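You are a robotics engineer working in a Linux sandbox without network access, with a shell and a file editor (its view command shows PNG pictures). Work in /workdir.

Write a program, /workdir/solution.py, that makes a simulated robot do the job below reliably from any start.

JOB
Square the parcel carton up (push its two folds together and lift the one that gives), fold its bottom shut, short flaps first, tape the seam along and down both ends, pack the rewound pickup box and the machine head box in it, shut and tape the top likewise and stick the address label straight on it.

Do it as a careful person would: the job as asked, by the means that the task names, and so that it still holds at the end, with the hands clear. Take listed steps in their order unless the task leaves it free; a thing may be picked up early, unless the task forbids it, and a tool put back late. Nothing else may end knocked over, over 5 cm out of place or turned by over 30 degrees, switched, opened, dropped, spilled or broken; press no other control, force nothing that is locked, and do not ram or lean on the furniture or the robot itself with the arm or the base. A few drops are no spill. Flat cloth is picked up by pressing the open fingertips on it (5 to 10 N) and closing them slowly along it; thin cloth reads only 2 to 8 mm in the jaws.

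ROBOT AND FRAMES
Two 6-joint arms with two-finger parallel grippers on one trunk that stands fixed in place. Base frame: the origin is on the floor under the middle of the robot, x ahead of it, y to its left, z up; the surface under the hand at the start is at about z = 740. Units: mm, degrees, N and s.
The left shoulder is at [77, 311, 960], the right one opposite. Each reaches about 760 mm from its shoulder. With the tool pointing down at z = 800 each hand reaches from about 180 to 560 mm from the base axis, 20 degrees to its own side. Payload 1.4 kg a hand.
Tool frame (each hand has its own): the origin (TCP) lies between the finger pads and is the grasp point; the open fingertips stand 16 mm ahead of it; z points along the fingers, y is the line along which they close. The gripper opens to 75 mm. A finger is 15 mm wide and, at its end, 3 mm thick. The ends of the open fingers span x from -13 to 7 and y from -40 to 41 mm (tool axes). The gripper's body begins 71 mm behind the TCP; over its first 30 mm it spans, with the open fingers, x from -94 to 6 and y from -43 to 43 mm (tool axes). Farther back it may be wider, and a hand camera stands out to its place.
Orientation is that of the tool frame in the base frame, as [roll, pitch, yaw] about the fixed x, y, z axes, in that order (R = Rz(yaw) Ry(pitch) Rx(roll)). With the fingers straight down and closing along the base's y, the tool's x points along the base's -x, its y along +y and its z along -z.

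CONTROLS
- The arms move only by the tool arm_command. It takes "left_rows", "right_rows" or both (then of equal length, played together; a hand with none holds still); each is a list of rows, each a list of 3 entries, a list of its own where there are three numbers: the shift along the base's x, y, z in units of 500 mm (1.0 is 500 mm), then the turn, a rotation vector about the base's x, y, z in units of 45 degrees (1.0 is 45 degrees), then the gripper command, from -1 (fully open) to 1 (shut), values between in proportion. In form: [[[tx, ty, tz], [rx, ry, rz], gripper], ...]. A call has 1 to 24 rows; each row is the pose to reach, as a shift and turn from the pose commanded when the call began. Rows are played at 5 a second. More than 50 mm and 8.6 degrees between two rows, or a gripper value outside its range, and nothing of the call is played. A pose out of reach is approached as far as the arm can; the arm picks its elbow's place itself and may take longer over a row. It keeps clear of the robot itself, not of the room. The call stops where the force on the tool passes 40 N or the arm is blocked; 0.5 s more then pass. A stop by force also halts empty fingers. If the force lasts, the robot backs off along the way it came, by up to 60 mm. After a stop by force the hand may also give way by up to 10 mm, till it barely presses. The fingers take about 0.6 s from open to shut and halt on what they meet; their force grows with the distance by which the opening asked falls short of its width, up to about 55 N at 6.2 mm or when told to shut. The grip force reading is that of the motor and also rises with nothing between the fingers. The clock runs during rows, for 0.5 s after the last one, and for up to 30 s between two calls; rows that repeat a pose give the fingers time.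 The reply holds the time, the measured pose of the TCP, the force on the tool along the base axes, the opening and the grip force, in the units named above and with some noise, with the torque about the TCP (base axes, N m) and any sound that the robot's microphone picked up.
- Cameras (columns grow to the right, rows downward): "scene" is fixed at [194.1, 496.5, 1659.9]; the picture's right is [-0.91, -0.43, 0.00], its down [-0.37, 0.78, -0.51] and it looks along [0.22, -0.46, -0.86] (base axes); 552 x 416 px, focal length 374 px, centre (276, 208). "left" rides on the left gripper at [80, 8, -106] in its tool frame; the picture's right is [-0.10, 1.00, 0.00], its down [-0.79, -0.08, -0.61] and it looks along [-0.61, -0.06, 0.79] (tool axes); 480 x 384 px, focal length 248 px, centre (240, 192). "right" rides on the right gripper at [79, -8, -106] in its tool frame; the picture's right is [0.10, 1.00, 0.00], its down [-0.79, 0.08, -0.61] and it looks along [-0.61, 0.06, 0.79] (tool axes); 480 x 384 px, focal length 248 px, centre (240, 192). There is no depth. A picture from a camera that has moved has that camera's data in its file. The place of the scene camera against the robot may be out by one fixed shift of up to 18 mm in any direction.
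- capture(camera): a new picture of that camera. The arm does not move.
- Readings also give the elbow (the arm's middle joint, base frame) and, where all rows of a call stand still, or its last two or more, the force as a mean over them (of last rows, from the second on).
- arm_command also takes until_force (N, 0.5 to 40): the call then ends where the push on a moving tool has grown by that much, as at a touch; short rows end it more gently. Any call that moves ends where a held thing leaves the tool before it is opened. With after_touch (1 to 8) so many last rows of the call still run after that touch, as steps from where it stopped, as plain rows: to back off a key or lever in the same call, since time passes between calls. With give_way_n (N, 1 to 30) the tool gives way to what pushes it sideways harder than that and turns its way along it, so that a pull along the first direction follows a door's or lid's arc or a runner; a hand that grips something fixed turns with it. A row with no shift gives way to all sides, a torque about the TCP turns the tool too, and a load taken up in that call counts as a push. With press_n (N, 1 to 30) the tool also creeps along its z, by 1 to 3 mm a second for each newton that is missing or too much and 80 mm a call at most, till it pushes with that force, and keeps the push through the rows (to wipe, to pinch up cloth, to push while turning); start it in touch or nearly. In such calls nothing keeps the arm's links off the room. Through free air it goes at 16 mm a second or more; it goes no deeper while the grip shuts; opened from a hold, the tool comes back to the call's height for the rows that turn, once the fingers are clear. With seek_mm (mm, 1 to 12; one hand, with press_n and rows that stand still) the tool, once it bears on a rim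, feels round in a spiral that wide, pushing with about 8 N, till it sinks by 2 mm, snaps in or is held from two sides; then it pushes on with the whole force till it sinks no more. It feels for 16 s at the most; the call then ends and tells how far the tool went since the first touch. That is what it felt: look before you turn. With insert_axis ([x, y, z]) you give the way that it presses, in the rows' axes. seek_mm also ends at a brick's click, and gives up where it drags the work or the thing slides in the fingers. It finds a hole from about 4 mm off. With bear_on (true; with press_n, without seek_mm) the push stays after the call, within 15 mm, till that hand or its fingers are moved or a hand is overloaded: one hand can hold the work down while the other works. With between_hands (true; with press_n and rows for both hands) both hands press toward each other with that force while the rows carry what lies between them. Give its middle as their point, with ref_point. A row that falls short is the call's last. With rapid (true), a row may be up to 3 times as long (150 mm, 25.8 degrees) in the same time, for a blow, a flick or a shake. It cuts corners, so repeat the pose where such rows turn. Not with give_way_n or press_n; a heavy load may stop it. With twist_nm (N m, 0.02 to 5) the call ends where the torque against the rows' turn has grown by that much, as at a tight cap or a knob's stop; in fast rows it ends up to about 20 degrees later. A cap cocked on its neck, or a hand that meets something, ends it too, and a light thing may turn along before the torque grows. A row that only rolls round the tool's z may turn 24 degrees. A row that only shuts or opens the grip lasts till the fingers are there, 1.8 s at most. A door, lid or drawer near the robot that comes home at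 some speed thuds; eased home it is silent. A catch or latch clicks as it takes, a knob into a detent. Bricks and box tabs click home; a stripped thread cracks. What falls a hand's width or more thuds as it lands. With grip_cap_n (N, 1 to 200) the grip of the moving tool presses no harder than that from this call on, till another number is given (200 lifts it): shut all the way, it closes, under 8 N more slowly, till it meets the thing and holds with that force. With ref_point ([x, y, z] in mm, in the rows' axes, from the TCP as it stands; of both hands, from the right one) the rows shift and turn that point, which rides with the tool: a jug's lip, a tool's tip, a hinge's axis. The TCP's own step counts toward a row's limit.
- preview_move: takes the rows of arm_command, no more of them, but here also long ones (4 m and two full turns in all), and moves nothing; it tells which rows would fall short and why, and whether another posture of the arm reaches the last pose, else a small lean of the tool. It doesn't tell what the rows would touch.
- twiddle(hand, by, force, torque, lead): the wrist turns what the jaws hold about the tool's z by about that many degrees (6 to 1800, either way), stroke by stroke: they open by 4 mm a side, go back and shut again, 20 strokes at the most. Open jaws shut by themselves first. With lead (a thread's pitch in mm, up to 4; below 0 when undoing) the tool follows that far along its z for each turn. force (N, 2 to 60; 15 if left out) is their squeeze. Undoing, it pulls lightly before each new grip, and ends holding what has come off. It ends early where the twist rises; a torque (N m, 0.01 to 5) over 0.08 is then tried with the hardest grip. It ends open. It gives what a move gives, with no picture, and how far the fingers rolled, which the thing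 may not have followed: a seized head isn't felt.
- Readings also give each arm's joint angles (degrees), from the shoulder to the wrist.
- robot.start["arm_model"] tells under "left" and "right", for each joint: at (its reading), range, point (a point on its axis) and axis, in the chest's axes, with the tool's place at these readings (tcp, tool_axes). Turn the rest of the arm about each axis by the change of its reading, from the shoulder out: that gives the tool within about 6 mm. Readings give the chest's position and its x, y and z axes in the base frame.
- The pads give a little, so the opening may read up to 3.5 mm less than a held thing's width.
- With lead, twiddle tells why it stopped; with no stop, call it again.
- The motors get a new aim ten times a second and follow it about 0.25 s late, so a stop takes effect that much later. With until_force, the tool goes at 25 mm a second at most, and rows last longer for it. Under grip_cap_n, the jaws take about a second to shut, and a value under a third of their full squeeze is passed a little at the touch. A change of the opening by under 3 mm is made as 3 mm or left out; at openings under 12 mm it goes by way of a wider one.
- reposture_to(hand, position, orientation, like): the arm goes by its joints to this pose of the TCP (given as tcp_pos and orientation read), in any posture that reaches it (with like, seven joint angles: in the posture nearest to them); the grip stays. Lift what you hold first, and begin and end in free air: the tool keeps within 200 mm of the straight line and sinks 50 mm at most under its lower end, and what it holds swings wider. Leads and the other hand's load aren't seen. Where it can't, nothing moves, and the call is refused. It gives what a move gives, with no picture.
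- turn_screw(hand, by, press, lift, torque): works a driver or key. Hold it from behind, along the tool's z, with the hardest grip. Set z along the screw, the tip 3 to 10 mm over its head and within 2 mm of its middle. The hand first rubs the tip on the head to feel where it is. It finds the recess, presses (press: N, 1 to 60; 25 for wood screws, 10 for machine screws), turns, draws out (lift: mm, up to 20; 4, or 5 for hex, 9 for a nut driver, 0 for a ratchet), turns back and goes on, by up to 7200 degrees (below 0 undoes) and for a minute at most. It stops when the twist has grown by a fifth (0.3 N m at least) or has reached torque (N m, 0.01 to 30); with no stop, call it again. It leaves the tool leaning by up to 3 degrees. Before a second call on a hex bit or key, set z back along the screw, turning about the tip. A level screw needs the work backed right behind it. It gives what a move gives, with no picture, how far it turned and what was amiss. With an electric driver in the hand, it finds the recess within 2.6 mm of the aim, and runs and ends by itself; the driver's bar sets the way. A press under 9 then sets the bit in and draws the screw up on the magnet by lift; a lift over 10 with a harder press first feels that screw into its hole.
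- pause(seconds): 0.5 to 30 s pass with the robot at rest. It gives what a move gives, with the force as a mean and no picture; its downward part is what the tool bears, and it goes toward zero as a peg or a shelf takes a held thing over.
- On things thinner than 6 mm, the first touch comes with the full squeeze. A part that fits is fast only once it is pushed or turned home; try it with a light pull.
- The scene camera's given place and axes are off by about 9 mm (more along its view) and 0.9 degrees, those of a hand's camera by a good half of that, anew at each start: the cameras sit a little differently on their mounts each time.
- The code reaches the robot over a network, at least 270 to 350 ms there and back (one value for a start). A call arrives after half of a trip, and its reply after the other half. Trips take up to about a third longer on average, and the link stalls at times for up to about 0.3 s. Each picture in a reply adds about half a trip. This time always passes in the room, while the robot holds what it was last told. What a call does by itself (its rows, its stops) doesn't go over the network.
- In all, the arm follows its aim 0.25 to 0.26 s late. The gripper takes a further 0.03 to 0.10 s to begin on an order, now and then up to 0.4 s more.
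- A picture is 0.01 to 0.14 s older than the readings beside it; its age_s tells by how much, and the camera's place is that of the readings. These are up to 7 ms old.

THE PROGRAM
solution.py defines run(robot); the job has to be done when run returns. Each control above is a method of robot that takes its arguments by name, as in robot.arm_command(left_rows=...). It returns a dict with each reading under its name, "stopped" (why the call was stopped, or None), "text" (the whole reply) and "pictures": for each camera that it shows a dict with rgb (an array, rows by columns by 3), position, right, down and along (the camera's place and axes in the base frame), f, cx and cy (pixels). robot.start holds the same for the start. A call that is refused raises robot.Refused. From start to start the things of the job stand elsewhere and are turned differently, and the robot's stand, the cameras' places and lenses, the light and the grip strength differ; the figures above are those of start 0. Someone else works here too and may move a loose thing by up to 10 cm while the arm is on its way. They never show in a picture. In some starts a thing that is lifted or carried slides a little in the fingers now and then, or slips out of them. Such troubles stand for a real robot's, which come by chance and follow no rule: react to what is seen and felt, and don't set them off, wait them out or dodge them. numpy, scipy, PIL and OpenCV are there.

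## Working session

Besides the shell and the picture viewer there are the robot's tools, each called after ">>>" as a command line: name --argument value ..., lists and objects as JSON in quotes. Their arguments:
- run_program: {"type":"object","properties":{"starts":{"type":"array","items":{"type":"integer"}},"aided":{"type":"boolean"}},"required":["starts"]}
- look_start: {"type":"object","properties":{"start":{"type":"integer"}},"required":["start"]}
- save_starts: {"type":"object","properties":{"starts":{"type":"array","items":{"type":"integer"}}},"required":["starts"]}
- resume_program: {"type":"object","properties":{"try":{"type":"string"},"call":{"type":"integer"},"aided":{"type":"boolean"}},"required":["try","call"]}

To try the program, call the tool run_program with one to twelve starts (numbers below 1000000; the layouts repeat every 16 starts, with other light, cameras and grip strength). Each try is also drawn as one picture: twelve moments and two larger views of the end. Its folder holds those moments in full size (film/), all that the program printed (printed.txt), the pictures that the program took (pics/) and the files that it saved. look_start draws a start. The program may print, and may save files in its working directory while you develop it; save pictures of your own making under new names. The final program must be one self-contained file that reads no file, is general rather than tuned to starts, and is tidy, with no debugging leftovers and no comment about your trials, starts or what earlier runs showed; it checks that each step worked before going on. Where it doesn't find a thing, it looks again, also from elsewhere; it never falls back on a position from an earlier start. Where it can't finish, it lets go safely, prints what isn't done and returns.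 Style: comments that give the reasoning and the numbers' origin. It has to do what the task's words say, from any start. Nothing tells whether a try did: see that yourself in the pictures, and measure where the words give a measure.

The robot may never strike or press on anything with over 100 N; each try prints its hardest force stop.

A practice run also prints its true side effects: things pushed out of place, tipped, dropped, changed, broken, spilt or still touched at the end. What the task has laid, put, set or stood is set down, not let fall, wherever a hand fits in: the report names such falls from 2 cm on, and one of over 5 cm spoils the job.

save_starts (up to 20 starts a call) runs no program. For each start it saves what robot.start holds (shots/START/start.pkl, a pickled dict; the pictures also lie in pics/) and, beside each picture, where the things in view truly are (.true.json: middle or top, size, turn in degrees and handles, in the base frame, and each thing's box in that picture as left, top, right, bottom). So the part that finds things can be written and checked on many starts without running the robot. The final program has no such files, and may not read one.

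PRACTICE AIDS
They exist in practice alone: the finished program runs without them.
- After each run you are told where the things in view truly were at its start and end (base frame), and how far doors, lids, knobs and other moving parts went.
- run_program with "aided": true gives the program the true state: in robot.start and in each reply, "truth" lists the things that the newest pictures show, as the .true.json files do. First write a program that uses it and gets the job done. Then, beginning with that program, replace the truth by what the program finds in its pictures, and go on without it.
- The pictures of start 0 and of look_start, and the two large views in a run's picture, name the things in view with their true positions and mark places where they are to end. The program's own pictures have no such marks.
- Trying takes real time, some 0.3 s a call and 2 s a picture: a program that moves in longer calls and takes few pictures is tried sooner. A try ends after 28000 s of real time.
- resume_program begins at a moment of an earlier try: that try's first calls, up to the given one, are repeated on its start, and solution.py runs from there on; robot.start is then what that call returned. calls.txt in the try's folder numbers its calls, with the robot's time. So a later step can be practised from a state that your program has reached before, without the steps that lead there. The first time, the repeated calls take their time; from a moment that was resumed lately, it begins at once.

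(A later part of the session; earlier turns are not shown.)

```bash
cd /workdir; f=runs/094_start126/log.txt; grep -E "^(spot|survey)" $f; sed -n '/== tape1/,$p' $f | grep -v "plan .* parking" | cut -c1-165 | head -34; echo; f=runs/094_start117/log.txt; grep -E "^(spot|survey)" $f; sed -n '/== tape2/,$p' $f | grep -v "plan .* parking" | cut -c1-165 | head -48
```

```text
spot [360 -170 740] edge 242
survey err carton[-8 -0 -0] gun[-7 -3 -0] feeder[-8 -1 -0] rewound[-7 -1 -0] machine[-7 -1 -0]
== tape1 call 201 t448 real 835 | bB=90 fB=90 fT=4 lB=90 lW=90 rB=90 in[350 -146 911] y-56 t90
   see #205 gun 2v [561 -719 13] err[-3 0 2] o0.42 i0.60 s0.19 e4
   see #205 gun 2v [561 -719 13] err[-3 1 2] o0.45 i0.60 s0.19 e4
#208 t468 gun taken r:e[1 -1 -0]F[-1 -0 -0]o22 
   see #210 carton 2v [348 -158 125 90 90 90 90 90] err[-8 -4 -0 0 0 0 -0 -0] o0.78 i0.98 s0.56
   see #213 tape 1v [7 69] true 6 o0.90 i0.99 s0.48
#214 t484 roll [-141 -2 -54] [-0 -0 -0] 
#215 t486 roll [-119 0 -56] [6 0 0] RIP
#216 t488 roll [-125 -1 -32] [6 0 1] RIP
#217 t489 roll [-123 -5 -11] [6 -0 -1] RIP
#218 t491 roll [-88 -2 1] [-0 1 0] 
  #220 ! heard: snap
  TROUBLE the roller has left the seam @ tape:759 lay_strip:830 roll:810
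== regroup1 call 220 t494 real 943 | bB=90 fB=90 fT=4 lB=90 lW=90 rB=90 in[356 -153 911] y-55 t90
== tape1 call 221 t495 real 947 | bB=90 fB=90 fT=4 lB=90 lW=90 rB=90 in[356 -153 911] y-55 t90
   see #223 carton 2v [348 -157 125 90 90 90 90 90] err[-8 -4 -0 0 0 0 -0 -0] o0.84 i0.99 s0.40
   see #226 tape 1v [6 73] true 6 o0.91 i0.99 s0.48
#227 t508 roll [-140 -1 -54] [-0 -0 -0] 
#228 t510 roll [-119 -1 -55] [6 0 -0] RIP
#229 t512 roll [-124 -1 -32] [6 0 1] RIP
#230 t513 roll [-124 -2 -16] [6 0 1] RIP
#231 t515 roll [-89 -2 2] [-0 1 0] RIP
  #233 ! heard: snap
  TROUBLE the roller has left the seam @ tape:759 lay_strip:830 roll:810
== regroup1 call 233 t518 real 1009 | bB=90 fB=90 fT=4 lB=90 lW=90 rB=90 in[356 -153 911] y-55 t90
== tape1 call 234 t519 real 1011 | bB=90 fB=90 fT=4 lB=90 lW=90 rB=90 in[356 -153 911] y-55 t90
   see #236 carton 2v [348 -158 125 90 90 90 90 90] err[-8 -4 -0 0 0 nan -0 -0] o0.84 i0.99 s0.40
   see #239 tape 1v [6 74] true 6 o0.89 i0.99 s0.48
#240 t532 roll [-140 -0 -54] [-0 -1 -1] 
#241 t534 roll [-119 0 -54] [6 -1 -1] RIP
#242 t535 roll [-125 -2 -32] [6 0 1] RIP
#243 t536 roll [-125 -3 -16] [6 0 1] RIP
#244 t538 roll [-87 -0 1] [-0 0 -0] 
  #246 ! heard: snap

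spot [360 -120 740] edge 251
survey err carton[4 5 0] gun[3 6 1] feeder[4 4 -0] rewound[4 4 -0] machine[5 4 0]
== tape2 call 529 t1051 real 2333 | bB=90 bT=90 fB=90 fT=90 lB=90 lT=90 lW=90 rB=90 rT=90 in[353 -127 748] y-51 t90
   see #534 gun 2v [550 -617 31] err[1 4 1] o0.61 i0.74 s0.46
#537 t1071 gun taken r:e[2 0 -2]F[-1 0 1]o22 
   see #539 carton 2v [357 -125 129 90 90 90 90 90]  o0.92 i0.99 s0.58
   see #543 tape 1v [1 89] true -1 o0.88 i0.99 s0.55
#544 t1089 roll [-142 -3 -53] [0 0 0] 
#545 t1091 roll [-116 -3 -54] [6 1 0] RIP
  #546 ! heard: snap, rip
#546 t1092 roll [-125 -5 -29] [7 1 2] 
#547 t1094 roll [-125 -5 -15] [7 1 2] RIP
#548 t1095 roll [-115 -12 11] [2 1 0] 
#549 t1097 roll [-96 -4 12] [0 1 -0] 
#550 t1098 roll [-94 -0 10] [-0 -1 -7] RIP
#551 t1102 roll [-37 -2 12] [1 -0 -6] RIP
   see #552 tape 1v [-1 38] true -4 o0.79 i0.98 s0.56
   plan left pressing (0, 58, -90, 35, -60) 23
#564 t1118 held down l:e[-0 3 -0]F[-0 -1 -16]o0 
#566 t1124 roll [76 -2 13] [1 1 -5] RIP
#567 t1126 roll [93 -3 13] [1 1 -4] RIP
#568 t1128 roll [101 -3 11] [1 1 -4] RIP
#569 t1129 roll [106 -3 11] [1 1 -4] 
#570 t1130 roll [114 -3 11] [1 1 -4] 
#571 t1132 roll [140 -4 -11] [1 1 -0] 
  #572 ! right hand out of reach, approached as far as the arm can: row 2 (row 2: the arm would meet the robot's body; short by 3.0 mm and 2.0 degrees)
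#574 t1135 roll [150 3 -30] [-0 -0 -1] 
  #575 ! right hand out of reach, approached as far as the arm can: row 1 (row 1: the arm would meet the robot's body; short by 11.0 mm and 3.0 degrees)
  TROUBLE the roller has left the seam @ tape:759 lay_strip:871 roll:810
== regroup2 call 583 t1151 real 2625 | bB=90 bT=90 fB=90 fT=90 lB=90 lT=90 lW=90 rB=90 rT=90 in[353 -127 748] y-51 t90
  #585 ! heard: snap
== tape2 call 585 t1153 real 2629 | bB=90 bT=90 fB=90 fT=90 lB=90 lT=90 lW=90 rB=90 rT=90 in[353 -127 748] y-51 t90
   see #590 carton 1v [357 -125 129 90 90 90 90 90]  o0.91 i0.83 s1.00
   see #594 carton 2v [357 -126 129 90 90 90 90 90]  o0.94 i0.94 s0.61
   see #596 tape 1v [2 83] true -1 o0.84 i0.94 s0.59
#597 t1180 roll [-142 -1 -51] [-0 -2 -2] 
#598 t1182 roll [-116 -3 -52] [5 -1 -2] RIP
#599 t1183 roll [-125 -6 -26] [6 0 -0] RIP
#600 t1185 roll [-125 -6 -12] [6 0 -0] RIP
#601 t1186 roll [-108 -14 13] [1 1 -0] 
#602 t1188 roll [-94 -1 10] [-1 -1 -7] RIP
#603 t1191 roll [-35 -0 12] [-0 -1 -7] RIP
   see #604 tape 1v [-1 38] true -2 o0.82 i0.93 s0.59
   plan left pressing (0, 58, -90, 35, -60) 23
#616 t1208 held down l:e[-1 1 -0]F[-0 -1 -16]o0 
#618 t1214 roll [79 -2 13] [0 -1 -6] RIP
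#619 t1216 roll [95 -2 13] [-0 -2 -5] 
#620 t1218 roll [105 -2 11] [-1 -2 -5] RIP
#621 t1219 roll [110 -3 11] [-0 -2 -5] 
#622 t1220 roll [135 -4 -4] [-1 -3 -3] 
```

```bash
cd /workdir; f=runs/094_start127/log.txt; grep -E "^(spot|survey)" $f; sed -n '/== shut2/,$p' $f | grep -v "plan .* parking" | cut -c1-165 | head -42; echo; f=runs/094_start120/log.txt; grep -E "^(spot|survey)" $f; sed -n '/== pack machine2/,$p' $f | cut -c1-165 | head -12; echo; sed -n '/== stick_label/,$p' runs/094_start123/log.txt | cut -c1-150 | grep -v parking
```

```text
spot [391 -120 740] edge 299
survey err carton[-2 6 -0] gun[-1 4 1] feeder[1 4 -1] rewound[-0 4 -1] machine[1 4 -1]
== shut2 call 494 t977 real 2068 | bB=90 bT=-7 fB=90 fT=-8 lB=90 lT=65 lW=89 rB=90 rT=64 in[409 -110 748] y-50 t90
   plan left corner (-75, 1) 23
   see #499 carton 2v [409 -108 131 91 63 68 -8 -9] err[-1 3 1 -0 -2 4 -1 -0] o0.78 i0.98 s0.39
#502 t992 corner l:e[2 -7 1]F[-8 8 0]o3 r:e[10 7 7]F[0 1 -5]o75 
   plan right flattening (-12, 5, 8) 8
#506 t1001 flattened r:e[8 6 7]F[2 5 -5]o0 | bB=90 bT=-7 fB=90 fT=-9 lB=90 lT=86 lW=89 rB=90 rT=88 in[408 -111 748] y-49 t90
#510 t1008 latched l:e[3 -5 2]F[-4 4 -2]o3 r:e[7 8 2]F[3 1 0]o0 | bB=90 bT=-7 fB=90 fT=43 lB=90 lT=87 lW=89 rB=90 rT=86 in[412 -109 748] y-47 t90
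   plan right folding (12, 0, 0, -50) 17
#514 t1023 folding 60 r:e[-6 -4 11]F[1 1 -11]o0 
#515 t1027 folding 28 r:e[9 10 11]F[-0 2 -3]o0 
#516 t1029 folding 54 r:e[11 9 4]F[-1 2 -2]o0 
#518 t1031 folded near r:e[17 16 18]F[-1 0 -8]o0 | bB=90 bT=21 fB=90 fT=44 lB=90 lT=87 lW=89 rB=90 rT=86 in[413 -109 748] y-47 t90
   plan left folding (75, 40, -30, 0) 28
#526 t1052 closing far 59 5 l:e[-16 -12 -4]F[-2 1 0]o0 r:e[7 7 -3]F[-2 0 -4]o0 
#527 t1054 closing far 84 5 l:e[4 9 -6]F[-3 -3 -4]o0 
#529 t1056 folded far l:e[6 10 -1]F[-2 -4 -7]o0 | bB=90 bT=21 fB=90 fT=23 lB=90 lT=84 lW=89 rB=90 rT=91 in[382 -131 748] y-37 t90
#533 t1064 shut l:e[-20 25 -35]F[-2 1 0]o50 r:e[8 9 6]F[-2 1 1]o0 | bB=90 bT=22 fB=90 fT=22 lB=90 lT=84 lW=89 rB=90 rT=84 in[363 -164 748] y-21 t90
== tape2 call 533 t1064 real 2371 | bB=90 bT=22 fB=90 fT=22 lB=90 lT=84 lW=89 rB=90 rT=84 in[363 -164 748] y-21 t90
   see #537 gun 2v [635 -469 41] err[-3 1 1] o0.60 i0.45 s0.34 e3
   see #537 gun 2v [635 -469 41] err[-3 1 1] o0.61 i0.45 s0.34 e3
#540 t1083 gun taken r:e[10 8 6]F[3 -2 -2]o22 
   see #542 carton 2v [375 -161 144 91 90 90 90 90] err[9 21 -17 0 6 9 75 68] o0.28 i0.81 s0.84
   see #542 carton 2v [364 -179 162 90 90 90 90 90] err[-1 2 1 -1 6 9 75 68] o0.70 i0.91 s0.85
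   see #546 tape 1v [4 64] true -3 o0.08 i0.77 s0.77
#547 t1102 roll [-149 -18 -49] [2 2 -1] 
#548 t1104 roll [-70 -25 -48] [5 1 -5] 
  TROUBLE the roller has left the seam @ tape:759 lay_strip:821 roll:810
== regroup2 call 550 t1108 real 2474 | bB=90 bT=15 fB=90 fT=22 lB=90 lT=84 lW=89 rB=90 rT=81 in[336 -175 748] y-39 t90
== tape2 call 551 t1109 real 2477 | bB=90 bT=15 fB=90 fT=22 lB=90 lT=84 lW=89 rB=90 rT=81 in[336 -175 748] y-39 t90
   see #553 carton 2v [292 -178 139 89 90 90 90 90] err[-2 5 -0 -1 6 9 75 68] o0.60 i0.89 s0.50
   see #553 carton 2v [291 -179 138 89 90 90 90 90] err[-3 4 -1 -1 6 9 75 68] o0.58 i0.89 s0.50
   see #555 tape 1v [46 0] true 0 o0.50 i0.98 s0.31
#556 t1119 roll [-146 -18 -47] [1 2 -0] 
#557 t1120 roll [-112 -25 -43] [6 2 -3] 
#558 t1122 roll [-122 -27 -16] [7 4 -1] 
#559 t1123 roll [-75 -34 4] [3 4 -5] 
  TROUBLE the roller has left the seam @ tape:759 lay_strip:826 roll:810
== regroup2 call 561 t1127 real 2527 | bB=90 bT=16 fB=90 fT=22 lB=90 lT=84 lW=89 rB=90 rT=82 in[294 -157 748] y-31 t90
== tape2 call 562 t1128 real 2530 | bB=90 bT=16 fB=90 fT=22 lB=90 lT=84 lW=89 rB=90 rT=82 in[294 -157 748] y-31 t90
   see #564 carton 2v [290 -154 148 87 90 90 90 90] err[-4 3 -1 -3 7 8 73 68] o0.61 i0.96 s0.32
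   see #564 carton 2v [291 -155 150 89 90 90 90 90] err[-4 3 1 -2 7 8 73 68] o0.74 i0.97 s0.33
   see #566 tape 1v [-15 0] true 1 o0.78 i0.99 s0.33

spot [450 -120 740] edge 358
survey err carton[10 2 -0] gun[8 -0 -0] feeder[11 -0 -0] rewound[11 0 -0] machine[11 -0 -0]
== pack machine2 call 494 t1006 real 1992 | bB=90 fB=90 fT=4 lB=90 lW=89 rB=90 in[438 -129 748] y-42 t90
   plan right best_place (453, 112, 775, 18, 50, 0, 0, 0, 0) 6
  TROUBLE the right hand finds no free way @ pack:965 bring_near:1026 take_box:896 go:74
== regroup2 call 496 t1012 real 2018 | bB=90 fB=90 fT=4 lB=90 lW=89 rB=90 in[438 -129 748] y-42 t90
   see #505 carton 1v [447 -129 137 91 0 -1 2 3] err[8 0 -1 -0 1 -1 1 -1] o0.87 i0.98 s1.00
== pack machine2 call 505 t1034 real 2060 | bB=90 fB=90 fT=4 lB=90 lW=89 rB=90 in[438 -129 748] y-42 t90
   plan right best_place (453, 112, 775, 18, 50, 0, 0, 0, 0) 6
  TROUBLE the right hand finds no free way @ pack:965 bring_near:1026 take_box:896 go:74
== regroup2 call 507 t1040 real 2090 | bB=90 fB=90 fT=4 lB=90 lW=89 rB=90 in[438 -129 748] y-42 t90
   see #516 carton 1v [447 -129 137 91 0 -1 2 3] err[8 0 -1 -0 1 -1 1 -1] o0.87 i0.98 s1.00
== pack machine2 call 516 t1064 real 2135 | bB=90 fB=90 fT=4 lB=90 lW=89 rB=90 in[438 -129 748] y-42 t90
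   plan right best_place (453, 112, 775, 18, 50, 0, 0, 0, 0) 6

== stick_label3 call 571 t1166 real 2530 | bB=90 bT=90 fB=90 fT=90 lB=90 lT=90 lW=90 rB=90 rT=90 in[362 -129 748] y-50 t90
   plan left labelling (15, 58, -90, 0, -1, 180) 14
   see #578 feeder 2v [430 160 -99] err[-9 4 -0] o0.73 i0.64 s0.92
#579 t1187 at label l:e[-0 1 -2]F[0 0 0]o30 r:e[2 0 -1]F[-0 -0 0]o75 
#583 t1194 peeled l:e[1 -3 1]F[-1 1 0]o0 | bB=90 bT=90 fB=90 fT=90 lB=90 lT=90 lW=90 rB=90 rT=90 in[362 -129 748] y-50 t90
   (label hold spoiled by 7)
   see #588 laid 1v [355 -153 -50] err[-32 -37 -8] z[845.0, 870.0] askew 8 o0.00 i0.00 s0.00 e40
#589 t1212 laid l:e[3 -5 10]F[-0 0 -1]o0 | bB=90 bT=90 fB=90 fT=90 lB=90 lT=90 lW=90 rB=90 rT=90 in[362 -129 748] y-50 t90
   plan right dabbing (60, 15, 0) 47
#593 t1220 pinned r:e[-4 -3 3]F[1 1 -8]o0 | bB=90 bT=90 fB=90 fT=90 lB=90 lT=90 lW=90 rB=90 rT=90 in[362 -129 748] y-50 t90
#598 t1227 released l:e[-0 0 -3]F[-2 2 2]o14 r:e[0 -1 -1]F[-0 0 1]o0 | bB=90 bT=90 fB=90 fT=90 lB=90 lT=90 lW=90 rB=90 rT=90 in[362 -129 748] y-50 t90
== press_label3 call 598 t1227 real 2654 | bB=90 bT=90 fB=90 fT=90 lB=90 lT=90 lW=90 rB=90 rT=90 in[362 -129 748] y-50 t90
   see #604 label 1v [374 -110 -44] err[-10 3 0] z[845.0, 846.0] askew 6 o1.00 i1.00 s1.00
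   plan right dabbing (-30, 15, 0) 48
#610 t1261 labelled l:e[-1 -1 -2]F[-0 0 2]o75 r:e[-1 -1 -4]F[-0 -0 2]o0 
   see #615 carton 1v [352 -126 130 90 90 90 90 90]  o0.89 i0.93 s1.00
   see #620 label 1v [374 -110 -44] err[-10 3 0] z[845.0, 845.0] askew 6 o1.00 i1.00 s1.00
DONE t 1270.8 bB=90 bT=90 fB=90 fT=90 lB=90 lT=90 lW=90 rB=90 rT=90 in[362 -129 748] y-50 t90
bias [-0.2, 0.4, -0.2, 1.5, 1.2, 1.0, -2.8, 1.4, 1.0] [-0.0, 0.1, 0.4, 2.8, 0.5, -2.7, 4.8, 3.0, 0.4]
```

```bash
cd /workdir; wc -l core.py things.py eyes.py plan.py watch.py job.py aided.py; cat solution.py; ls runs | tail -15
```

```text
   443 core.py
    96 things.py
   405 eyes.py
   107 plan.py
   428 watch.py
  1226 job.py
    82 aided.py
  2787 total
import os, sys
os.environ['OMP_NUM_THREADS'] = '1'
sys.path.insert(0, '/workdir')
from aided import *
def run(robot): main(robot)
092_start97
092_start98
093_start96
094_start113
094_start114
094_start115
094_start116
094_start117
094_start118
094_start119
094_start120
094_start123
094_start124
094_start126
094_start127
```

```bash
cd /workdir; cat job.py | head -620
```

```text
from watch import *


# ---------------------------------------------------------------- grips and ways

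def handle_grip(lean, along, turn):
    """The hand in the gun's frame, its jaws across the handle."""
    return Pose(V(along, 34.5, 0), exp(-Y * lean) @ DOWN @ Rz(turn))


CARRYING, TAPING = [handle_grip(lean, -212, 0) for lean in (10, 20, 30)], handle_grip(22, -195, 180)


def box_grip(lean, roll, along, turn, aslant=0):
    """The hand in the frame of a box's top, its jaws across the box."""
    return Pose(heading(turn) * along - Z * 5, exp(X * aslant) @ tool(turn, lean, roll))


# Grips with which the hand, seen from above, is short enough for the carton.
PACKING_GRIPS = [(*grip, turn) for grip in [(16, 180, 0), (30, 0, 15), (38, 0, 22), (45, 0, 28)] for turn in (0, 180)]


def taping(carton, along, up, tilt):
    """The gun with its roller on the seam's line, its handle rising by tilt toward where it goes."""
    t = carton.R[:, 0]
    return Pose(carton.top(along, 0, up), frame(cross(Z, t), -t * cos(tilt) - Z * sin(tilt)))


def at_tip(point, R, force=0 * Z, opening=0, tip=TIP):
    """The way that brings this point of the tool to a place, where it exerts a force."""
    return Way(point - R @ tip, R, opening, wrench(force, R @ tip))


def backed(way, by, opening=None):
    """The same way, drawn back along the fingers."""
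    return Way(way.p - way.R[:, 2] * by, way.R, way.opening if opening is None else opening, FREE)


def raised(way, by, opening=None):
    return Way(way.p + Z * by, way.R, way.opening if opening is None else opening, FREE)


def fold_rise(flat, angle):
    """How far the right fold has swung when the walls stand at this angle; flat, they stand at 2 degrees."""
    return (flat.R[:, 0] * (cos(angle) - 1) + Z * max(sin(angle) - sin(2), 0)) * 150


def fold_way(flat, hand, option, fold, angle, newtons=0, down=0):
    """A fingertip at a fold of the lying carton. The left hand is shut, and leans away from the
    rising wall; the right one has the fold between its fingers."""
    (tilt, skew, _), side = option, 1 if hand == 'left' else -1
    if hand == 'left':
        tilt, opening = np.interp(angle, (45, 90), (tilt, 44)), 0
    else:
        fold, opening = fold + fold_rise(flat, angle), np.interp(angle, (12, 60), (18, 32))
    inward = flat.R[:, 0] * side
    R = tool(azimuth(inward), tilt, -90 * side) @ exp(Y * skew)
    return at_tip(fold, R, inward * newtons - Z * down, opening, V(0, -opening / 2 * np.sign(R[2, 1]), 16))


def fold_path(flat, hand, angle, *option):
    """The left fingertip is set down 22 mm off its fold, and the right one brings the carton to it."""
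    stations = [(-135, angle), (-135, 70), (-135, 100)] if hand == 'left' else [(288, angle), (222, angle), (241, 45), (241, 90), (241, 135)]
    return [fold_way(flat, hand, option, flat.p + flat.R @ V(x, option[2], 5), angle) for x, angle in stations]


def fold_cost(hand, tilt, skew, off):
    return abs(tilt - (24 if hand == 'left' else 32)) / 2 + abs(skew) / 1.5 + abs(off) / 15


def pushed(flat, point, by, tip):
    """Where a push leaves the flat carton. Off its middle the inner fingertip alone bears, and turns it;
    the friction is taken to act 115 mm from the middle."""
    middle, R = flat.p + flat.R[:, 0] * 75, flat.R
    for _ in range(4):
        r, u = R @ tip, by / 4
        v = (115 ** 2 * u + r * (r @ u)) / (115 ** 2 + r @ r)
        middle, R = middle + v, Rz(np.degrees(cross(r, v)[2]) / 115 ** 2) @ R
    return Pose(middle - R[:, 0] * 75, R)


class Job(Watcher):
    def __init__(self, robot):
        super().__init__(robot)
        self.held, self.hold = dict.fromkeys(HANDS), None  # what each hand carries; the hand's pose on it
        self.holding = False  # the left hand keeps the long flaps shut
        self.gun_home, self.checked, self.relaid = None, 0, 0
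        self.pinched, self.fetched, self.done = set(), set(), []
        self.above = 10  # the right fingertip has to meet the flat carton's upper layer, which is 3.5 mm thick

    # ------------------------------------------------------------ squaring up

    def best_pushes(self, *skip):
        """The pushes, two at the most, that bring the flat carton to where its folds are easiest to get at."""
        boxes, origin = self.room('carton', 'board', *skip) + grown(BODY, 12), Pose(0 * Z, np.eye(3))
        options = grid((16, 24, 32), (-14, 0, 14), (-30, 0))
        paths = {hand: [fold_path(origin, hand, 2, *option) for option in options] for hand in HANDS}
        costs = {hand: np.array([fold_cost(hand, *option) / 2 for option in options]) for hand in HANDS}
        outline = np.array(grid(np.linspace(-113, 263, 9), np.linspace(-ON_FLAPS, ON_FLAPS, 7), (5,)))

        def gap(flat):
            return clearance(flat.p + outline @ flat.R.T, 0, self.room('carton', *skip), 0)

        def ease(flat):
            merits = []
            for hand in HANDS:
                placed = [[Way(*within(flat, way), way.opening) for way in path] for path in paths[hand]]
                merits.append((np.minimum(self.rate(hand, placed, boxes, self.things['board']), 16) - costs[hand]).max())
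            # It must stay on the table, and far enough out to be taken by its near flap later.
            cramped = max(self.edge + 110 - (flat.p + flat.R[:, 0] * 75)[0], 0) / 2 + max(410 - flat.p[0], 0) / 5
            return min(merits) + sum(merits) / 5 - cramped - max(min(gap(self.flat), 25) - gap(flat), 0)

        def pushes(flat):
            for way, half, length in (-Y, ON_FLAPS, 130), (Y, ON_FLAPS, 130), (X, 188, 60):
                for off in -length, 0, length:
                    edge = -way * half + np.cross(Z, way) * off
                    point, tip = flat.p + flat.R @ (X * 75 + edge), (edge - np.cross(Z, way) * np.sign(off) * 37) * (off != 0)
                    if self.push_plan(point, flat.R @ way * 70, rated=True) > 5:
                        yield from ((point, flat.R @ way * by, tip) for by in (40, 75, 110))

        def tried(before, flat):
            after = [(before + [push], pushed(flat, *push)) for push in pushes(flat)]
            return [(ease(flat) - sum(2.5 + np.linalg.norm(push[1]) / 60 for push in plan), plan, flat) for plan, flat in after]

        plans = [(ease(self.flat), [], self.flat)]
        if plans[0][0] < 15:
            firsts = sorted(tried([], self.flat), key=lambda plan: -plan[0])
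            plans += firsts + [plan for _, *first in firsts[:5] for plan in tried(*first)]
        return max(plans, key=lambda plan: plan[0])

    def push_plan(self, edge, by, rated=False):
        """Ways that set both open fingertips behind an edge and push it along."""
        out, low = -unit(by), edge[2] < TABLE + 10

        def pushing(tilt, roll):
            return [at_tip(edge + out * gap + Z * up, tool(azimuth(out), tilt, roll), -Z * newtons * low, 75)
                    for gap, up, newtons in [(28, 40, 0), (28, 4, 0), (26, 0, 2), (by @ out, 0, 1), (20 + by @ out, 40, 0)]]

        # The fin must not be what meets the edge.
        options = grid(range(0, 41, 8), (0,)) + grid(range(0 if low else -32, 41, 8)[:6 if low else 1], (180,))
        around = self.room('carton', 'board'), self.things['board']
        if rated:
            return self.rate('right', [pushing(*option)[1:4:2] for option in options], *around).max()
        return pushing(*self.plan('right', pushing, options, *around, lambda tilt, roll: abs(tilt - 8) / 8))

    def push(self, edge, by):
        ways, before = self.push_plan(edge, by), self.whereabouts('carton').p
        self.go('right', ways[0])
        self.confirm('carton', 'right')
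        self.move('right', *[way._replace(p=way.p + self.whereabouts('carton').p - before) for way in ways], step=12)

    def square_up(self):
        for _ in range(3 * (self.angle < 12)):
            plan = self.best_pushes()[1]
            if not plan:
                break
            self.push(*plan[0][:2])
            self.flat = pushed(self.flat, *plan[0])
            self.things['carton'] = tube(self.flat, self.angle)
            self.find('carton')
        self.push_open()
        self.find('carton')

    def push_open(self):
        """Pushes the folds together and lifts the right one, which gives."""
        option = {}
        for hand in HANDS:
            def pushing(*option):
                return fold_path(self.flat, hand, self.angle, *option)

            option[hand] = self.plan(hand, pushing, grid(range(12, 41, 4), range(-18, 19, 6), (-30, -15, 0, 15)),
                                     self.room('carton', 'board') + grown(BODY, 12), self.things['board'],
                                     functools.partial(fold_cost, hand))
            self.go(hand, raised(pushing(*option[hand])[0], 45))
        self.confirm('carton', *HANDS)
        if self.carton:
            return
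        right, first = self.flat.R[:, 0], self.angle
        inward = {'left': right, 'right': -right}
        fold = {h: fold_path(self.flat, h, first, *option[h])[0].p - fold_way(self.flat, h, option[h], 0 * Z, first).p for h in HANDS}

        def both(*stages, step=8):
            """Stages: the walls' angle, the push, and how hard the right hand bears down."""
            self.move_both(*[[fold_way(self.flat, h, option[h], fold[h], angle, newtons, down if h == 'right' else 4)
                              for angle, newtons, down in stages] for h in HANDS], step=step)

        def tips():
            ends = {h: self.pose(h)[0] + self.pose(h)[1] @ V(0, -self.want[h].opening / 2 * np.sign(self.want[h].R[2, 1]), 16)
                    for h in HANDS}
            return {'left': ends['left'], 'right': ends['right'] - fold_rise(self.flat, first)}

        def width():
            return np.linalg.norm(tips()['right'] - tips()['left'])

        def level():
            fold['right'][2] += .7 * (height - tips()['right'][2])

        # The left fingertip stands on the table, against the lower layer. The right one has to meet the
        # upper layer, 9 to 12 mm up: only so has the push a lever, of 5 mm, on the creases.
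        flat = first < 12
        both((first, 0, 0))
        for h in HANDS:
            fold[h][2] = TABLE - 2
        both((first, 0, 4 * flat))
        self.note(f'closing {tips()["left"][2]:.0f} {tips()["right"][2]:.0f}')
        fold = tips()
        height = fold['right'][2] = fold['right'][2] + flat * (self.above - 3 * sin(option['right'][0]))
        both((first, 0, 0), (first, 0, 0))
        # A push made before both tips touch would swing the right one up over the card.
        for step in 14, 12, 10, 8, 8, 8, 8, 8, 8:
            before = width()
            level()
            fold['right'] += inward['right'] * step
            both((first, 0, 0), step=4)
            if before - width() < step / 2 and width() < 395:
                break
        self.note(f'closing {width():.0f} {tips()["right"][2] - height:.1f}')
        self.stretch = .1
        for newtons in (4, 8, 13, 17, 20) if flat else (3,):
            if newtons < 10:
                level()
            for h, tip in tips().items():
                fold[h] += inward[h] * ((tip - fold[h]) @ inward[h] + 2 * (newtons < 15))
            both((first, newtons, 0), (first, newtons, 0))
            self.note(f'closing {newtons} {width():.0f} {tips()["right"][2] - height:.1f}')
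            # The arms give by about a millimetre for each newton.
            if flat and (width() < 338 - newtons or tips()['right'][2] > height + 6.5):
                self.above -= 1.2
                raise Trouble('a fingertip has slipped over its fold')
        if flat:
            before = width()
            for angles in (3, 6, 10), (14, 18), (22, 26):
                both(*[(angle, newtons, -1) for angle in angles])
                self.note(f'closing lift {before - width():.0f}')
                if before - width() > 7:
                    break
            else:
                self.above += 1.4
                raise Trouble('the carton has not opened')
        both(*[(angle, newtons, 0) for angle, newtons in [(34, 9), (44, 5), (58, 4), (72, 3), (84, 3)] if angle > first])
        self.note('opened')

        # The creases spring back by 47 degrees, so the walls are bent on to their stop at 135. The left hand
        # has to make way for that; the right one bears down, so that the table holds the carton.
        both((92, 3, 4), (102, 2.5, 10))
        self.note('upright')
        self.move('left', Way(push=FREE))
        away = self.want['left'].p + unit((BASE['left'] - self.want['left'].p) * V(1, 1, 0)) * 70 - right * 40 + Z * 130
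        self.move('left', backed(self.want['left'], 25), Way(away), step=25)
        self.move('right', *[fold_way(self.flat, 'right', option['right'], fold['right'], *stage)
                             for stage in [(110, 1.5, 10), (120, 1, 9), (128, 1, 8), (137, 1, 10), (137, 1, 10)]], step=7)
        self.note('overbent')
        last = [fold_way(self.flat, 'right', option['right'], fold['right'], angle) for angle in (125, 105, 85)]
        self.move('right', *[raised(way, up) for way, up in zip(last, (5, 12, 25))], raised(last[-1], 60), step=12)
        self.flat, self.angle = Pose(self.flat.p - right * 10, self.flat.R), 87
        self.things['carton'] = grown(tube(self.flat, self.angle), 15)

    # ------------------------------------------------------------ turning the carton

    def stand_up(self):
        """Lifts the lying carton by its upper flap and stands it on the work spot, that flap's end up."""
        shape, forward = self.carton[2:], heading(self.seam - 90)
        # With its flaps open below, it hangs less steeply than it is held, and lands beyond the aim.
        goal = self.spot - forward * (HALF[1] + CARD / 2 + self.carton.foot - ON_BOTTOM)

        def standing_up(along, skew, sign, raised_by, bent, tilts=(0, 25, 50, 70, 90)):
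            edge, az = self.carton.at(0, HALF[1] + CARD / 2, -self.carton.foot), azimuth(self.carton.R[:, 0])
            ways = []
            for tilt in tilts:
                k = np.clip((tilt - 8) / 56, 0, 1)
                lift = np.interp(tilt, (0, 20, 64, 74), (0, 15, 15, 0))
                carton = tipped(edge + (goal - edge) * k + Z * lift, az + (self.seam - az) * k, tilt, *shape)
                ways.append(carton.pinch('far', np.interp(tilt, (0, 70), (-raised_by, bent)), along, skew, sign))
            return ways

        def stand(*option):
            ways = standing_up(*option)
            level = Way(self.carton.pinch('far', -5, *option[:3]).p, ways[0].R, 75, FREE)
            return [backed(level, 55), level, *ways, ways[-1]._replace(p=ways[-1].p + forward * 15 + Z * 25)]

        def cost(along, skew, sign, raised_by, bent):
            return abs(along) / 8 + abs(skew) / 15 + raised_by / 5 + bent / 3

        options = grid((-25, 0, 25), range(-45, 46, 15), (1, -1), (20, 32, 44), (0, 8, 16))
        touched = [[self.carton.flap_box('far', 0)]] * 2 + [[]] * 6
        for _ in range(2):
< truncated lines 287-363 >
...60) for way in dragging(*option)[:2]], step=15)
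        self.pinch('right')
        self.pinched.add(option[0])
        self.drag(dragging(*option)[2])
        self.find('carton')

    def swing(self, az):
        """Turns the carton to the right on the table: pushed at its left end, it pivots on the right one."""
        def swinging(skew, tilt, roll):
            pivot, contact = self.carton.top(-105, 0), self.carton.top(92, HALF[1] + CARD / 2 + 3, -22)
            return [at_tip(pivot + Rz(angle) @ (contact - pivot), tool(az - 80 + skew, tilt, roll))
                    for angle in np.linspace(7, az - azimuth(self.carton.R[:, 0]), 5)]

        option = self.plan('right', swinging, grid((-30, 0, 30), (20, 30, 40), (-90, 0, 90)), self.room('carton'),
                           [[self.carton.block(CARD)]] + [[]] * 4, lambda skew, tilt, roll: abs(skew) / 10 + abs(tilt - 30) / 5)
        self.go('right', raised(swinging(*option)[0], 40))
        self.confirm('carton', 'right')
        ways, carton = swinging(*option), self.carton
        self.move('right', raised(ways[0], 40), *ways, step=9)
        self.move('right', backed(ways[-2], 10), raised(ways[-2], 50), step=20)
        self.carton = carton._replace(c=carton.at(-105, 0, 0) + heading(az) * 105, R=Rz(az))
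        self.things['carton'] = grown([self.carton.block(CARD)], 10)
        self.find('carton')

    def roll_over(self):
        """Lays the carton on its far wall. It hangs from two pads on its end walls, near the upper
        near edge, and turns between them by its own weight. Only the pads grip on card, not the
        fingers' backs, so each hand is open and bears with the inner edge of its lower fingertip."""
        pivot, last_az = V(0, HALF[1] + CARD / 2 - 22, ON_BOTTOM - 1 - 36), 102
        edge, arm = self.spot - heading(last_az - 90) * 70, pivot + V(0, HALF[1] + CARD / 2, ON_FLAPS)

        def course():
            start, az, high = self.carton.at(*pivot), azimuth(self.carton.R[:, 0]), TABLE + np.linalg.norm(arm) + 18
            landing = [edge + Rz(last_az) @ exp(X * angle) @ arm for angle in (52, 62, 72, 81, 90)]
            return [(start, az), (start + Z * 25, az), (V(*start[:2], high) + heading(az - 90) * 30, az),
                    (V(*landing[0][:2], high), last_az), *[(p, last_az) for p in landing[1:]]]

        def pad(hand, option, station, gap=0, newtons=0, lift=0):
            (swing, roll), (p, az) = option, station
            out = heading(az) * (1 if hand == 'left' else -1)
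            R = exp(heading(az) * swing) @ tool(azimuth(-out), 48, roll)
            return at_tip(p + out * (HALF[0] + CARD / 2 + gap), R, Z * lift - out * newtons, 75,
                          V(0, 37.5 * np.sign(R[:, 1] @ out), 16))

        grips, stations = {}, course()
        for hand in HANDS:
            def rolling(*option):
                return [pad(hand, option, stations[0], 25), *[pad(hand, option, s) for s in stations[::2]],
                        pad(hand, option, stations[-1], 25)]

            grips[hand] = self.plan(hand, rolling, grid(range(-50, 21, 10), (90, -90)), self.room('carton'),
                                    cost=lambda swing, roll: abs(swing + 15) / 10)
            self.go(hand, pad(hand, grips[hand], stations[0], 25))
        self.confirm('carton', *HANDS)
        stations = course()

        def both(*stages, step=10):
            self.move_both(*[[pad(h, grips[h], *stage) for stage in stages] for h in HANDS], step=step, turn=3)

        both((stations[0], 0, 0), (stations[0], 0, 7), step=7)
        self.note('squeezed')
        both(*[(s, 0, 7, 1.3) for s in stations[1:3]], step=7)
        self.note('lifted')
        both((stations[3], 0, 7, 1.3))
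        self.note('carried')
        both(*[(s, 0, 7, .5) for s in stations[4:]], ((stations[-1][0] - Z * 5, last_az), 0, 7), step=8)
        self.note('laid')
        both((stations[-1], 0, 0), (stations[-1], 25, 0), ((stations[-1][0] + Z * 40, last_az), 35, 0), step=15)
        self.carton = tipped(edge + heading(last_az - 90) * (ON_FLAPS + ON_BOTTOM), last_az, 0, ON_BOTTOM,
                             -self.carton.skew)
        self.flaps = dict.fromkeys(SIDES, 0)
        self.allow_for_carton()
        self.find('carton')

    # ------------------------------------------------------------ folding shut

    def card(self, *skip):
        """The standing carton's walls and flaps."""
        return self.carton.walls() + [self.carton.flap_box(side, angle)
                                      for side, angle in self.flaps.items() if side not in skip]

    def bending(self, side, angle, along, skew, sign, moment):
        """Turns a long flap in a pinch, with the crease's moment (N m), and holds the carton down by its hinge."""
        way, (hinge, F) = self.carton.pinch(side, angle, along, skew, sign), self.carton.flap(side, 0)
        force = -Z * 3 if angle > 0 else -Z * 7 + F[:, 1] * moment / .16
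        return way._replace(push=wrench(force, hinge + self.carton.R[:, 0] * along * .8 - way.p)
                            + np.r_[0, 0, 0, F[:, 0] * moment])

    def flare(self, side):
        """A long flap that leans in by 2.5 degrees stops the short ones dead, so one that has been
        pinched is bent outward. It springs back to about a third."""
        def flaring(*option):
            ways = [self.carton.pinch(side, angle, *option) for angle in (self.flaps[side], -26, -10)]
            return [backed(ways[0], 50, 50), *ways, backed(ways[-1], 50, 45)]

        hand = 'left' if side == 'far' else 'right'
        options = grid((75,), range(-75, -29, 15), (1, -1)) if side == 'far' else grid((0, -50), range(-45, 46, 15), (1, -1))
        self.things['carton'] = self.card()
        option = self.plan(hand, flaring, options, self.room('carton') + self.arm(OTHER[hand]), self.card(side))
        self.go(hand, flaring(*option)[0])
        self.confirm('carton', hand)
        self.move(hand, *[way._replace(opening=50) for way in flaring(*option)[:2]], step=15)
        self.pinch(hand)
        self.move(hand, *[self.bending(side, angle, *option, moment) for angle, moment in
                          [(self.flaps[side], 0), (-10, -.2), (-18, -.24), (-26, -.26)]], step=8, turn=4)
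        self.note('flared')
        self.move(hand, self.bending(side, -10, *option, 0), turn=6)
        self.let_go(hand)
        self.flaps[side], self.things['carton'] = -8, self.card()
        self.pinched.discard(side)
        self.find('carton')

    def fold_far(self):
        """Pushes the far flap shut with the left fingertip while the right hand holds the carton. The tip
        slides on card, so it pushes along the flap's normal, and never gets far ahead of the flap."""
        carton, first = self.carton, self.flaps['far']
        hinge, inward = carton.flap('far', 0)[0], carton.R[:, 1]

        def way(option, angle, newtons=0):
            az, tilt, roll, rise = option
            R = tool(azimuth(inward) + az, tilt * (1 - rise * np.clip(angle / 90, 0, 1)), roll)
            return at_tip(hinge + carton.flap('far', angle)[1] @ V(0, 3, 60) + carton.R[:, 0] * 60, R,
                          -carton.flap('far', max(angle - 10, 0))[1][:, 1] * newtons)

        angles = np.linspace(first - 24, 90, 5)

        def folding(*option):
            return [way(option, angle) for angle in angles]

        options = grid(range(-90, 91, 15), (30, 40, 50, 60), range(-150, 181, 30), (0, .3, .6))
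        touched = [self.card('far') + [carton.flap_box('far', max(angle, first))] for angle in angles]
        option = self.plan('left', folding, options, self.room('carton') + self.arm('right'), touched,
                           lambda *option: np.linalg.norm(log(way(option, 90).R @ self.straddle(0, 0, 18).R.T)) / 20)
        self.things['carton'] = self.card()
        self.go('left', way(option, first - 24))
        self.against('left', [way(option, first - 8), way(option, first + 4, 3), way(option, first + 14, 5)])
        newtons, angle = 5, first
        while newtons < 10:
            tip = self.pose('left')[0] + self.pose('left')[1] @ TIP - hinge - self.error('right')[0] * V(1, 1, 0)
            before, angle = angle, np.degrees(np.arctan2(tip @ inward, tip[2])) + 3
            self.note(f'closing far {angle:.0f} {newtons}')
            if angle > 76:
                break
            newtons += angle < before + 7
            self.against('left', [way(option, min(angle + 20, 90), newtons)], step=6)
        else:
            raise Trouble('the far flap does not fold')
        self.against('left', [way(option, 90, 6)], step=6)
        self.flaps['far'] = 90
        self.note('folded far')

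    def flap_way(self, side, option, angle, tilt, by_tip, force=0 * Z):
        """The right hand on a flap: with its tip on the face, or with the sloping back of its fingers on the edge."""
        extra, yaw, lean, off = option
        (hinge, F), inward = self.carton.flap(side, angle), -self.carton.R @ SIDES[side]
        R = exp(inward * lean) @ tool(azimuth(inward) + yaw, tilt + extra)
        point, radius = (V(0, 0, 16), by_tip) if by_tip else (V(-26, 0, -11), FLAP)
        return at_tip(hinge + F @ V(off, 2, radius), R, inward * force[0] + Z * force[2], tip=point)

    def fold_short(self, side):
        """A level push on a flap slides or shears the open carton, and a fingertip slips on a steep one.
        So the back of the fingers bears down on the flap's edge, which also holds the carton to the table,
        and then rolls onto its tip. Bent on to 124 degrees, the flap stays at 68."""
        # Angle of the flap, tilt of the hand, the tip's distance from the hinge; level and downward force.
        stages = [(0, -14, 0, 0, 0), (5, -14, 0, 2, 5.5), (15, -14, 0, 1.4, 5.3), (28, -18, 0, .7, 5),
                  (45, -27, 0, .3, 4.5), (62, -36, 0, 0, 4.5), (80, -38, 0, 0, 5.5), (88, -34, 46, 0, 5.5),
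                  (98, -26, 52, 0, 5.5), (110, -16, 57, -.3, 5.2), (124, -8, 60, -.6, 5)]

        def ways(option, stages):
            return [self.flap_way(side, option, *stage[:3], V(stage[3], 0, -stage[4])) for stage in stages]

        def folding(*option):
            return [raised(ways(option, stages[:1])[0], 25), *ways(option, stages[::2])]

        options = grid((-6, 0, 6), (-24, -12, 0, 12), range(-30, 31, 6), range(-30, 31, 10))
        option = self.plan('right', folding, options, self.room('carton') + self.arm('left'),
                           [self.carton.flap_box(other, self.flaps[other]) for other in ('near', 'far')],
                           lambda extra, yaw, lean, off: abs(extra) / 3 + abs(yaw) / 8 + abs(lean) / 10 + abs(off) / 15)
        self.things['carton'] = self.card()
        self.go('right', folding(*option)[0])
        self.confirm('carton', 'right')
        rest = [stage for stage in stages if stage[0] >= self.flaps[side] - 12]
        first = ways(option, rest)[0]._replace(push=FREE)
        self.move('right', raised(first, 25), first, *ways(option, rest[:-4]), step=7, turn=4)
        self.note('folding 80')
        self.move('right', *ways(option, rest[-4:]), step=7, turn=4)
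        self.note('folded ' + side)
        back = ways(option, [(106, -8, 60, 0, 0), (90, -8, 60, 0, 0)])
        self.move('right', *back, raised(back[-1], 70), step=15)
        self.flaps[side] = 65
        self.things['carton'] = self.card()
        self.find('carton')
        if self.flaps[side] < 50:
            self.pinched = {other for other in ('near', 'far') if self.flaps[other] > -3}

    def fold_near(self):
        """Like a short flap, with a crease half as long again. The far flap ends the first go at 60 degrees."""
        by_edge = [(0, -8, 0, 0, 0), (5, -8, 0, 4, 8), (15, -8, 0, 3.2, 8), (28, -10, 0, 2, 7.5), (44, -14, 0, 1.3, 6),
                   (60, -18, 0, .8, 5.5)]
        by_tip = [(28, 14, 64, 0, 0), (40, 14, 64, 1.6, 1.6), (54, 16, 63, 2.2, 3.4), (70, 20, 61, 1.5, 4.6),
                  (90, 26, 58, .3, 6)]

        def ways(option, stages):
            return [self.flap_way('near', option, *stage[:3], V(stage[3], 0, -stage[4])) for stage in stages]

        def folding(*option):
            return [raised(ways(option, by_edge[:1])[0], 25), *ways(option, by_edge[1::2] + by_tip[::2])]

        options = grid((0, 6, 12), (-15, 0, 15), range(-30, 31, 6), range(-80, 11, 10))
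        left = self.arm('left', self.want['left'], self.straddle(0), self.straddle(0, 0, 18))
        option = self.plan('right', folding, options, self.room('carton') + left,
                           [self.carton.flap_box('far', self.flaps['far'])],
                           lambda extra, yaw, lean, off: extra / 3 + abs(yaw) / 8 + abs(lean) / 6 + abs(off + 30) / 15)
        self.things['carton'] = self.card()
        self.go('right', folding(*option)[0])
        self.against('right', ways(option, by_edge), step=7)
        self.note('folding 60')
        start = ways(option, by_tip)[0]
        self.against('right', [raised(self.want['right'], 8), raised(self.want['right'], 45), raised(start, 25), start], step=15)
        self.note('folding 28')
        self.against('right', ways(option, by_tip[:3]), step=6)
        self.note('folding 54')
        self.against('right', ways(option, by_tip[3:]), step=6)
        self.flaps['near'] = 90
        self.note('folded near')

    def let_go(self, hand):
        self.move(hand, Way(push=FREE))
        self.grip(hand, 45)
        self.move(hand, backed(self.want[hand], 60), step=15)

    def shut(self):
        """Folds the long flaps over the short ones; ends with the left hand across the seam."""
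        # The carton slides at 1 N, so the left hand holds it by the far flap's corner.
        def corner(skew, sign):
            ways = [self.carton.pinch('far', angle, 88, skew, sign) for angle in (self.flaps['far'], 45)]
            return [backed(ways[0], 55, 50), *ways]

        option = self.plan('left', corner, grid((-55, -65, -75), (1, -1)), self.room('carton'),
                           [self.carton.flap_box('near', 0)], lambda skew, sign: abs(skew + 65) / 5)
        self.go('left', corner(*option)[0])
        self.confirm('carton', 'left')
        carton, t = self.carton, self.carton.R[:, 0]
        self.move('left', *[way._replace(opening=50) for way in corner(*option)[:2]], step=15)
        self.pinch('left')
        self.move('left', Way(push=wrench(-Z * 3)))
        self.note('corner')

        # A long flap jams on short ones that stand up. The finger's fin is long enough to hold
        # both down, till the far flap has come over them.
        def fin(yaw, lean, off, up, newtons=0):
            along = Rz(yaw) @ t
            R = exp(-along * lean) @ tool(azimuth(along), 42, 180)
            p = carton.at(0, off, HALF[2] - 2 + up) + along * 57 - R @ V(-7, 0, 16)
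            return Way(p, R, 0, wrench(-Z * newtons, R @ V(-50, 0, -22)))

        def flattening(*option):
            return [fin(*option, up) for up in (75, 40, -4)]
```

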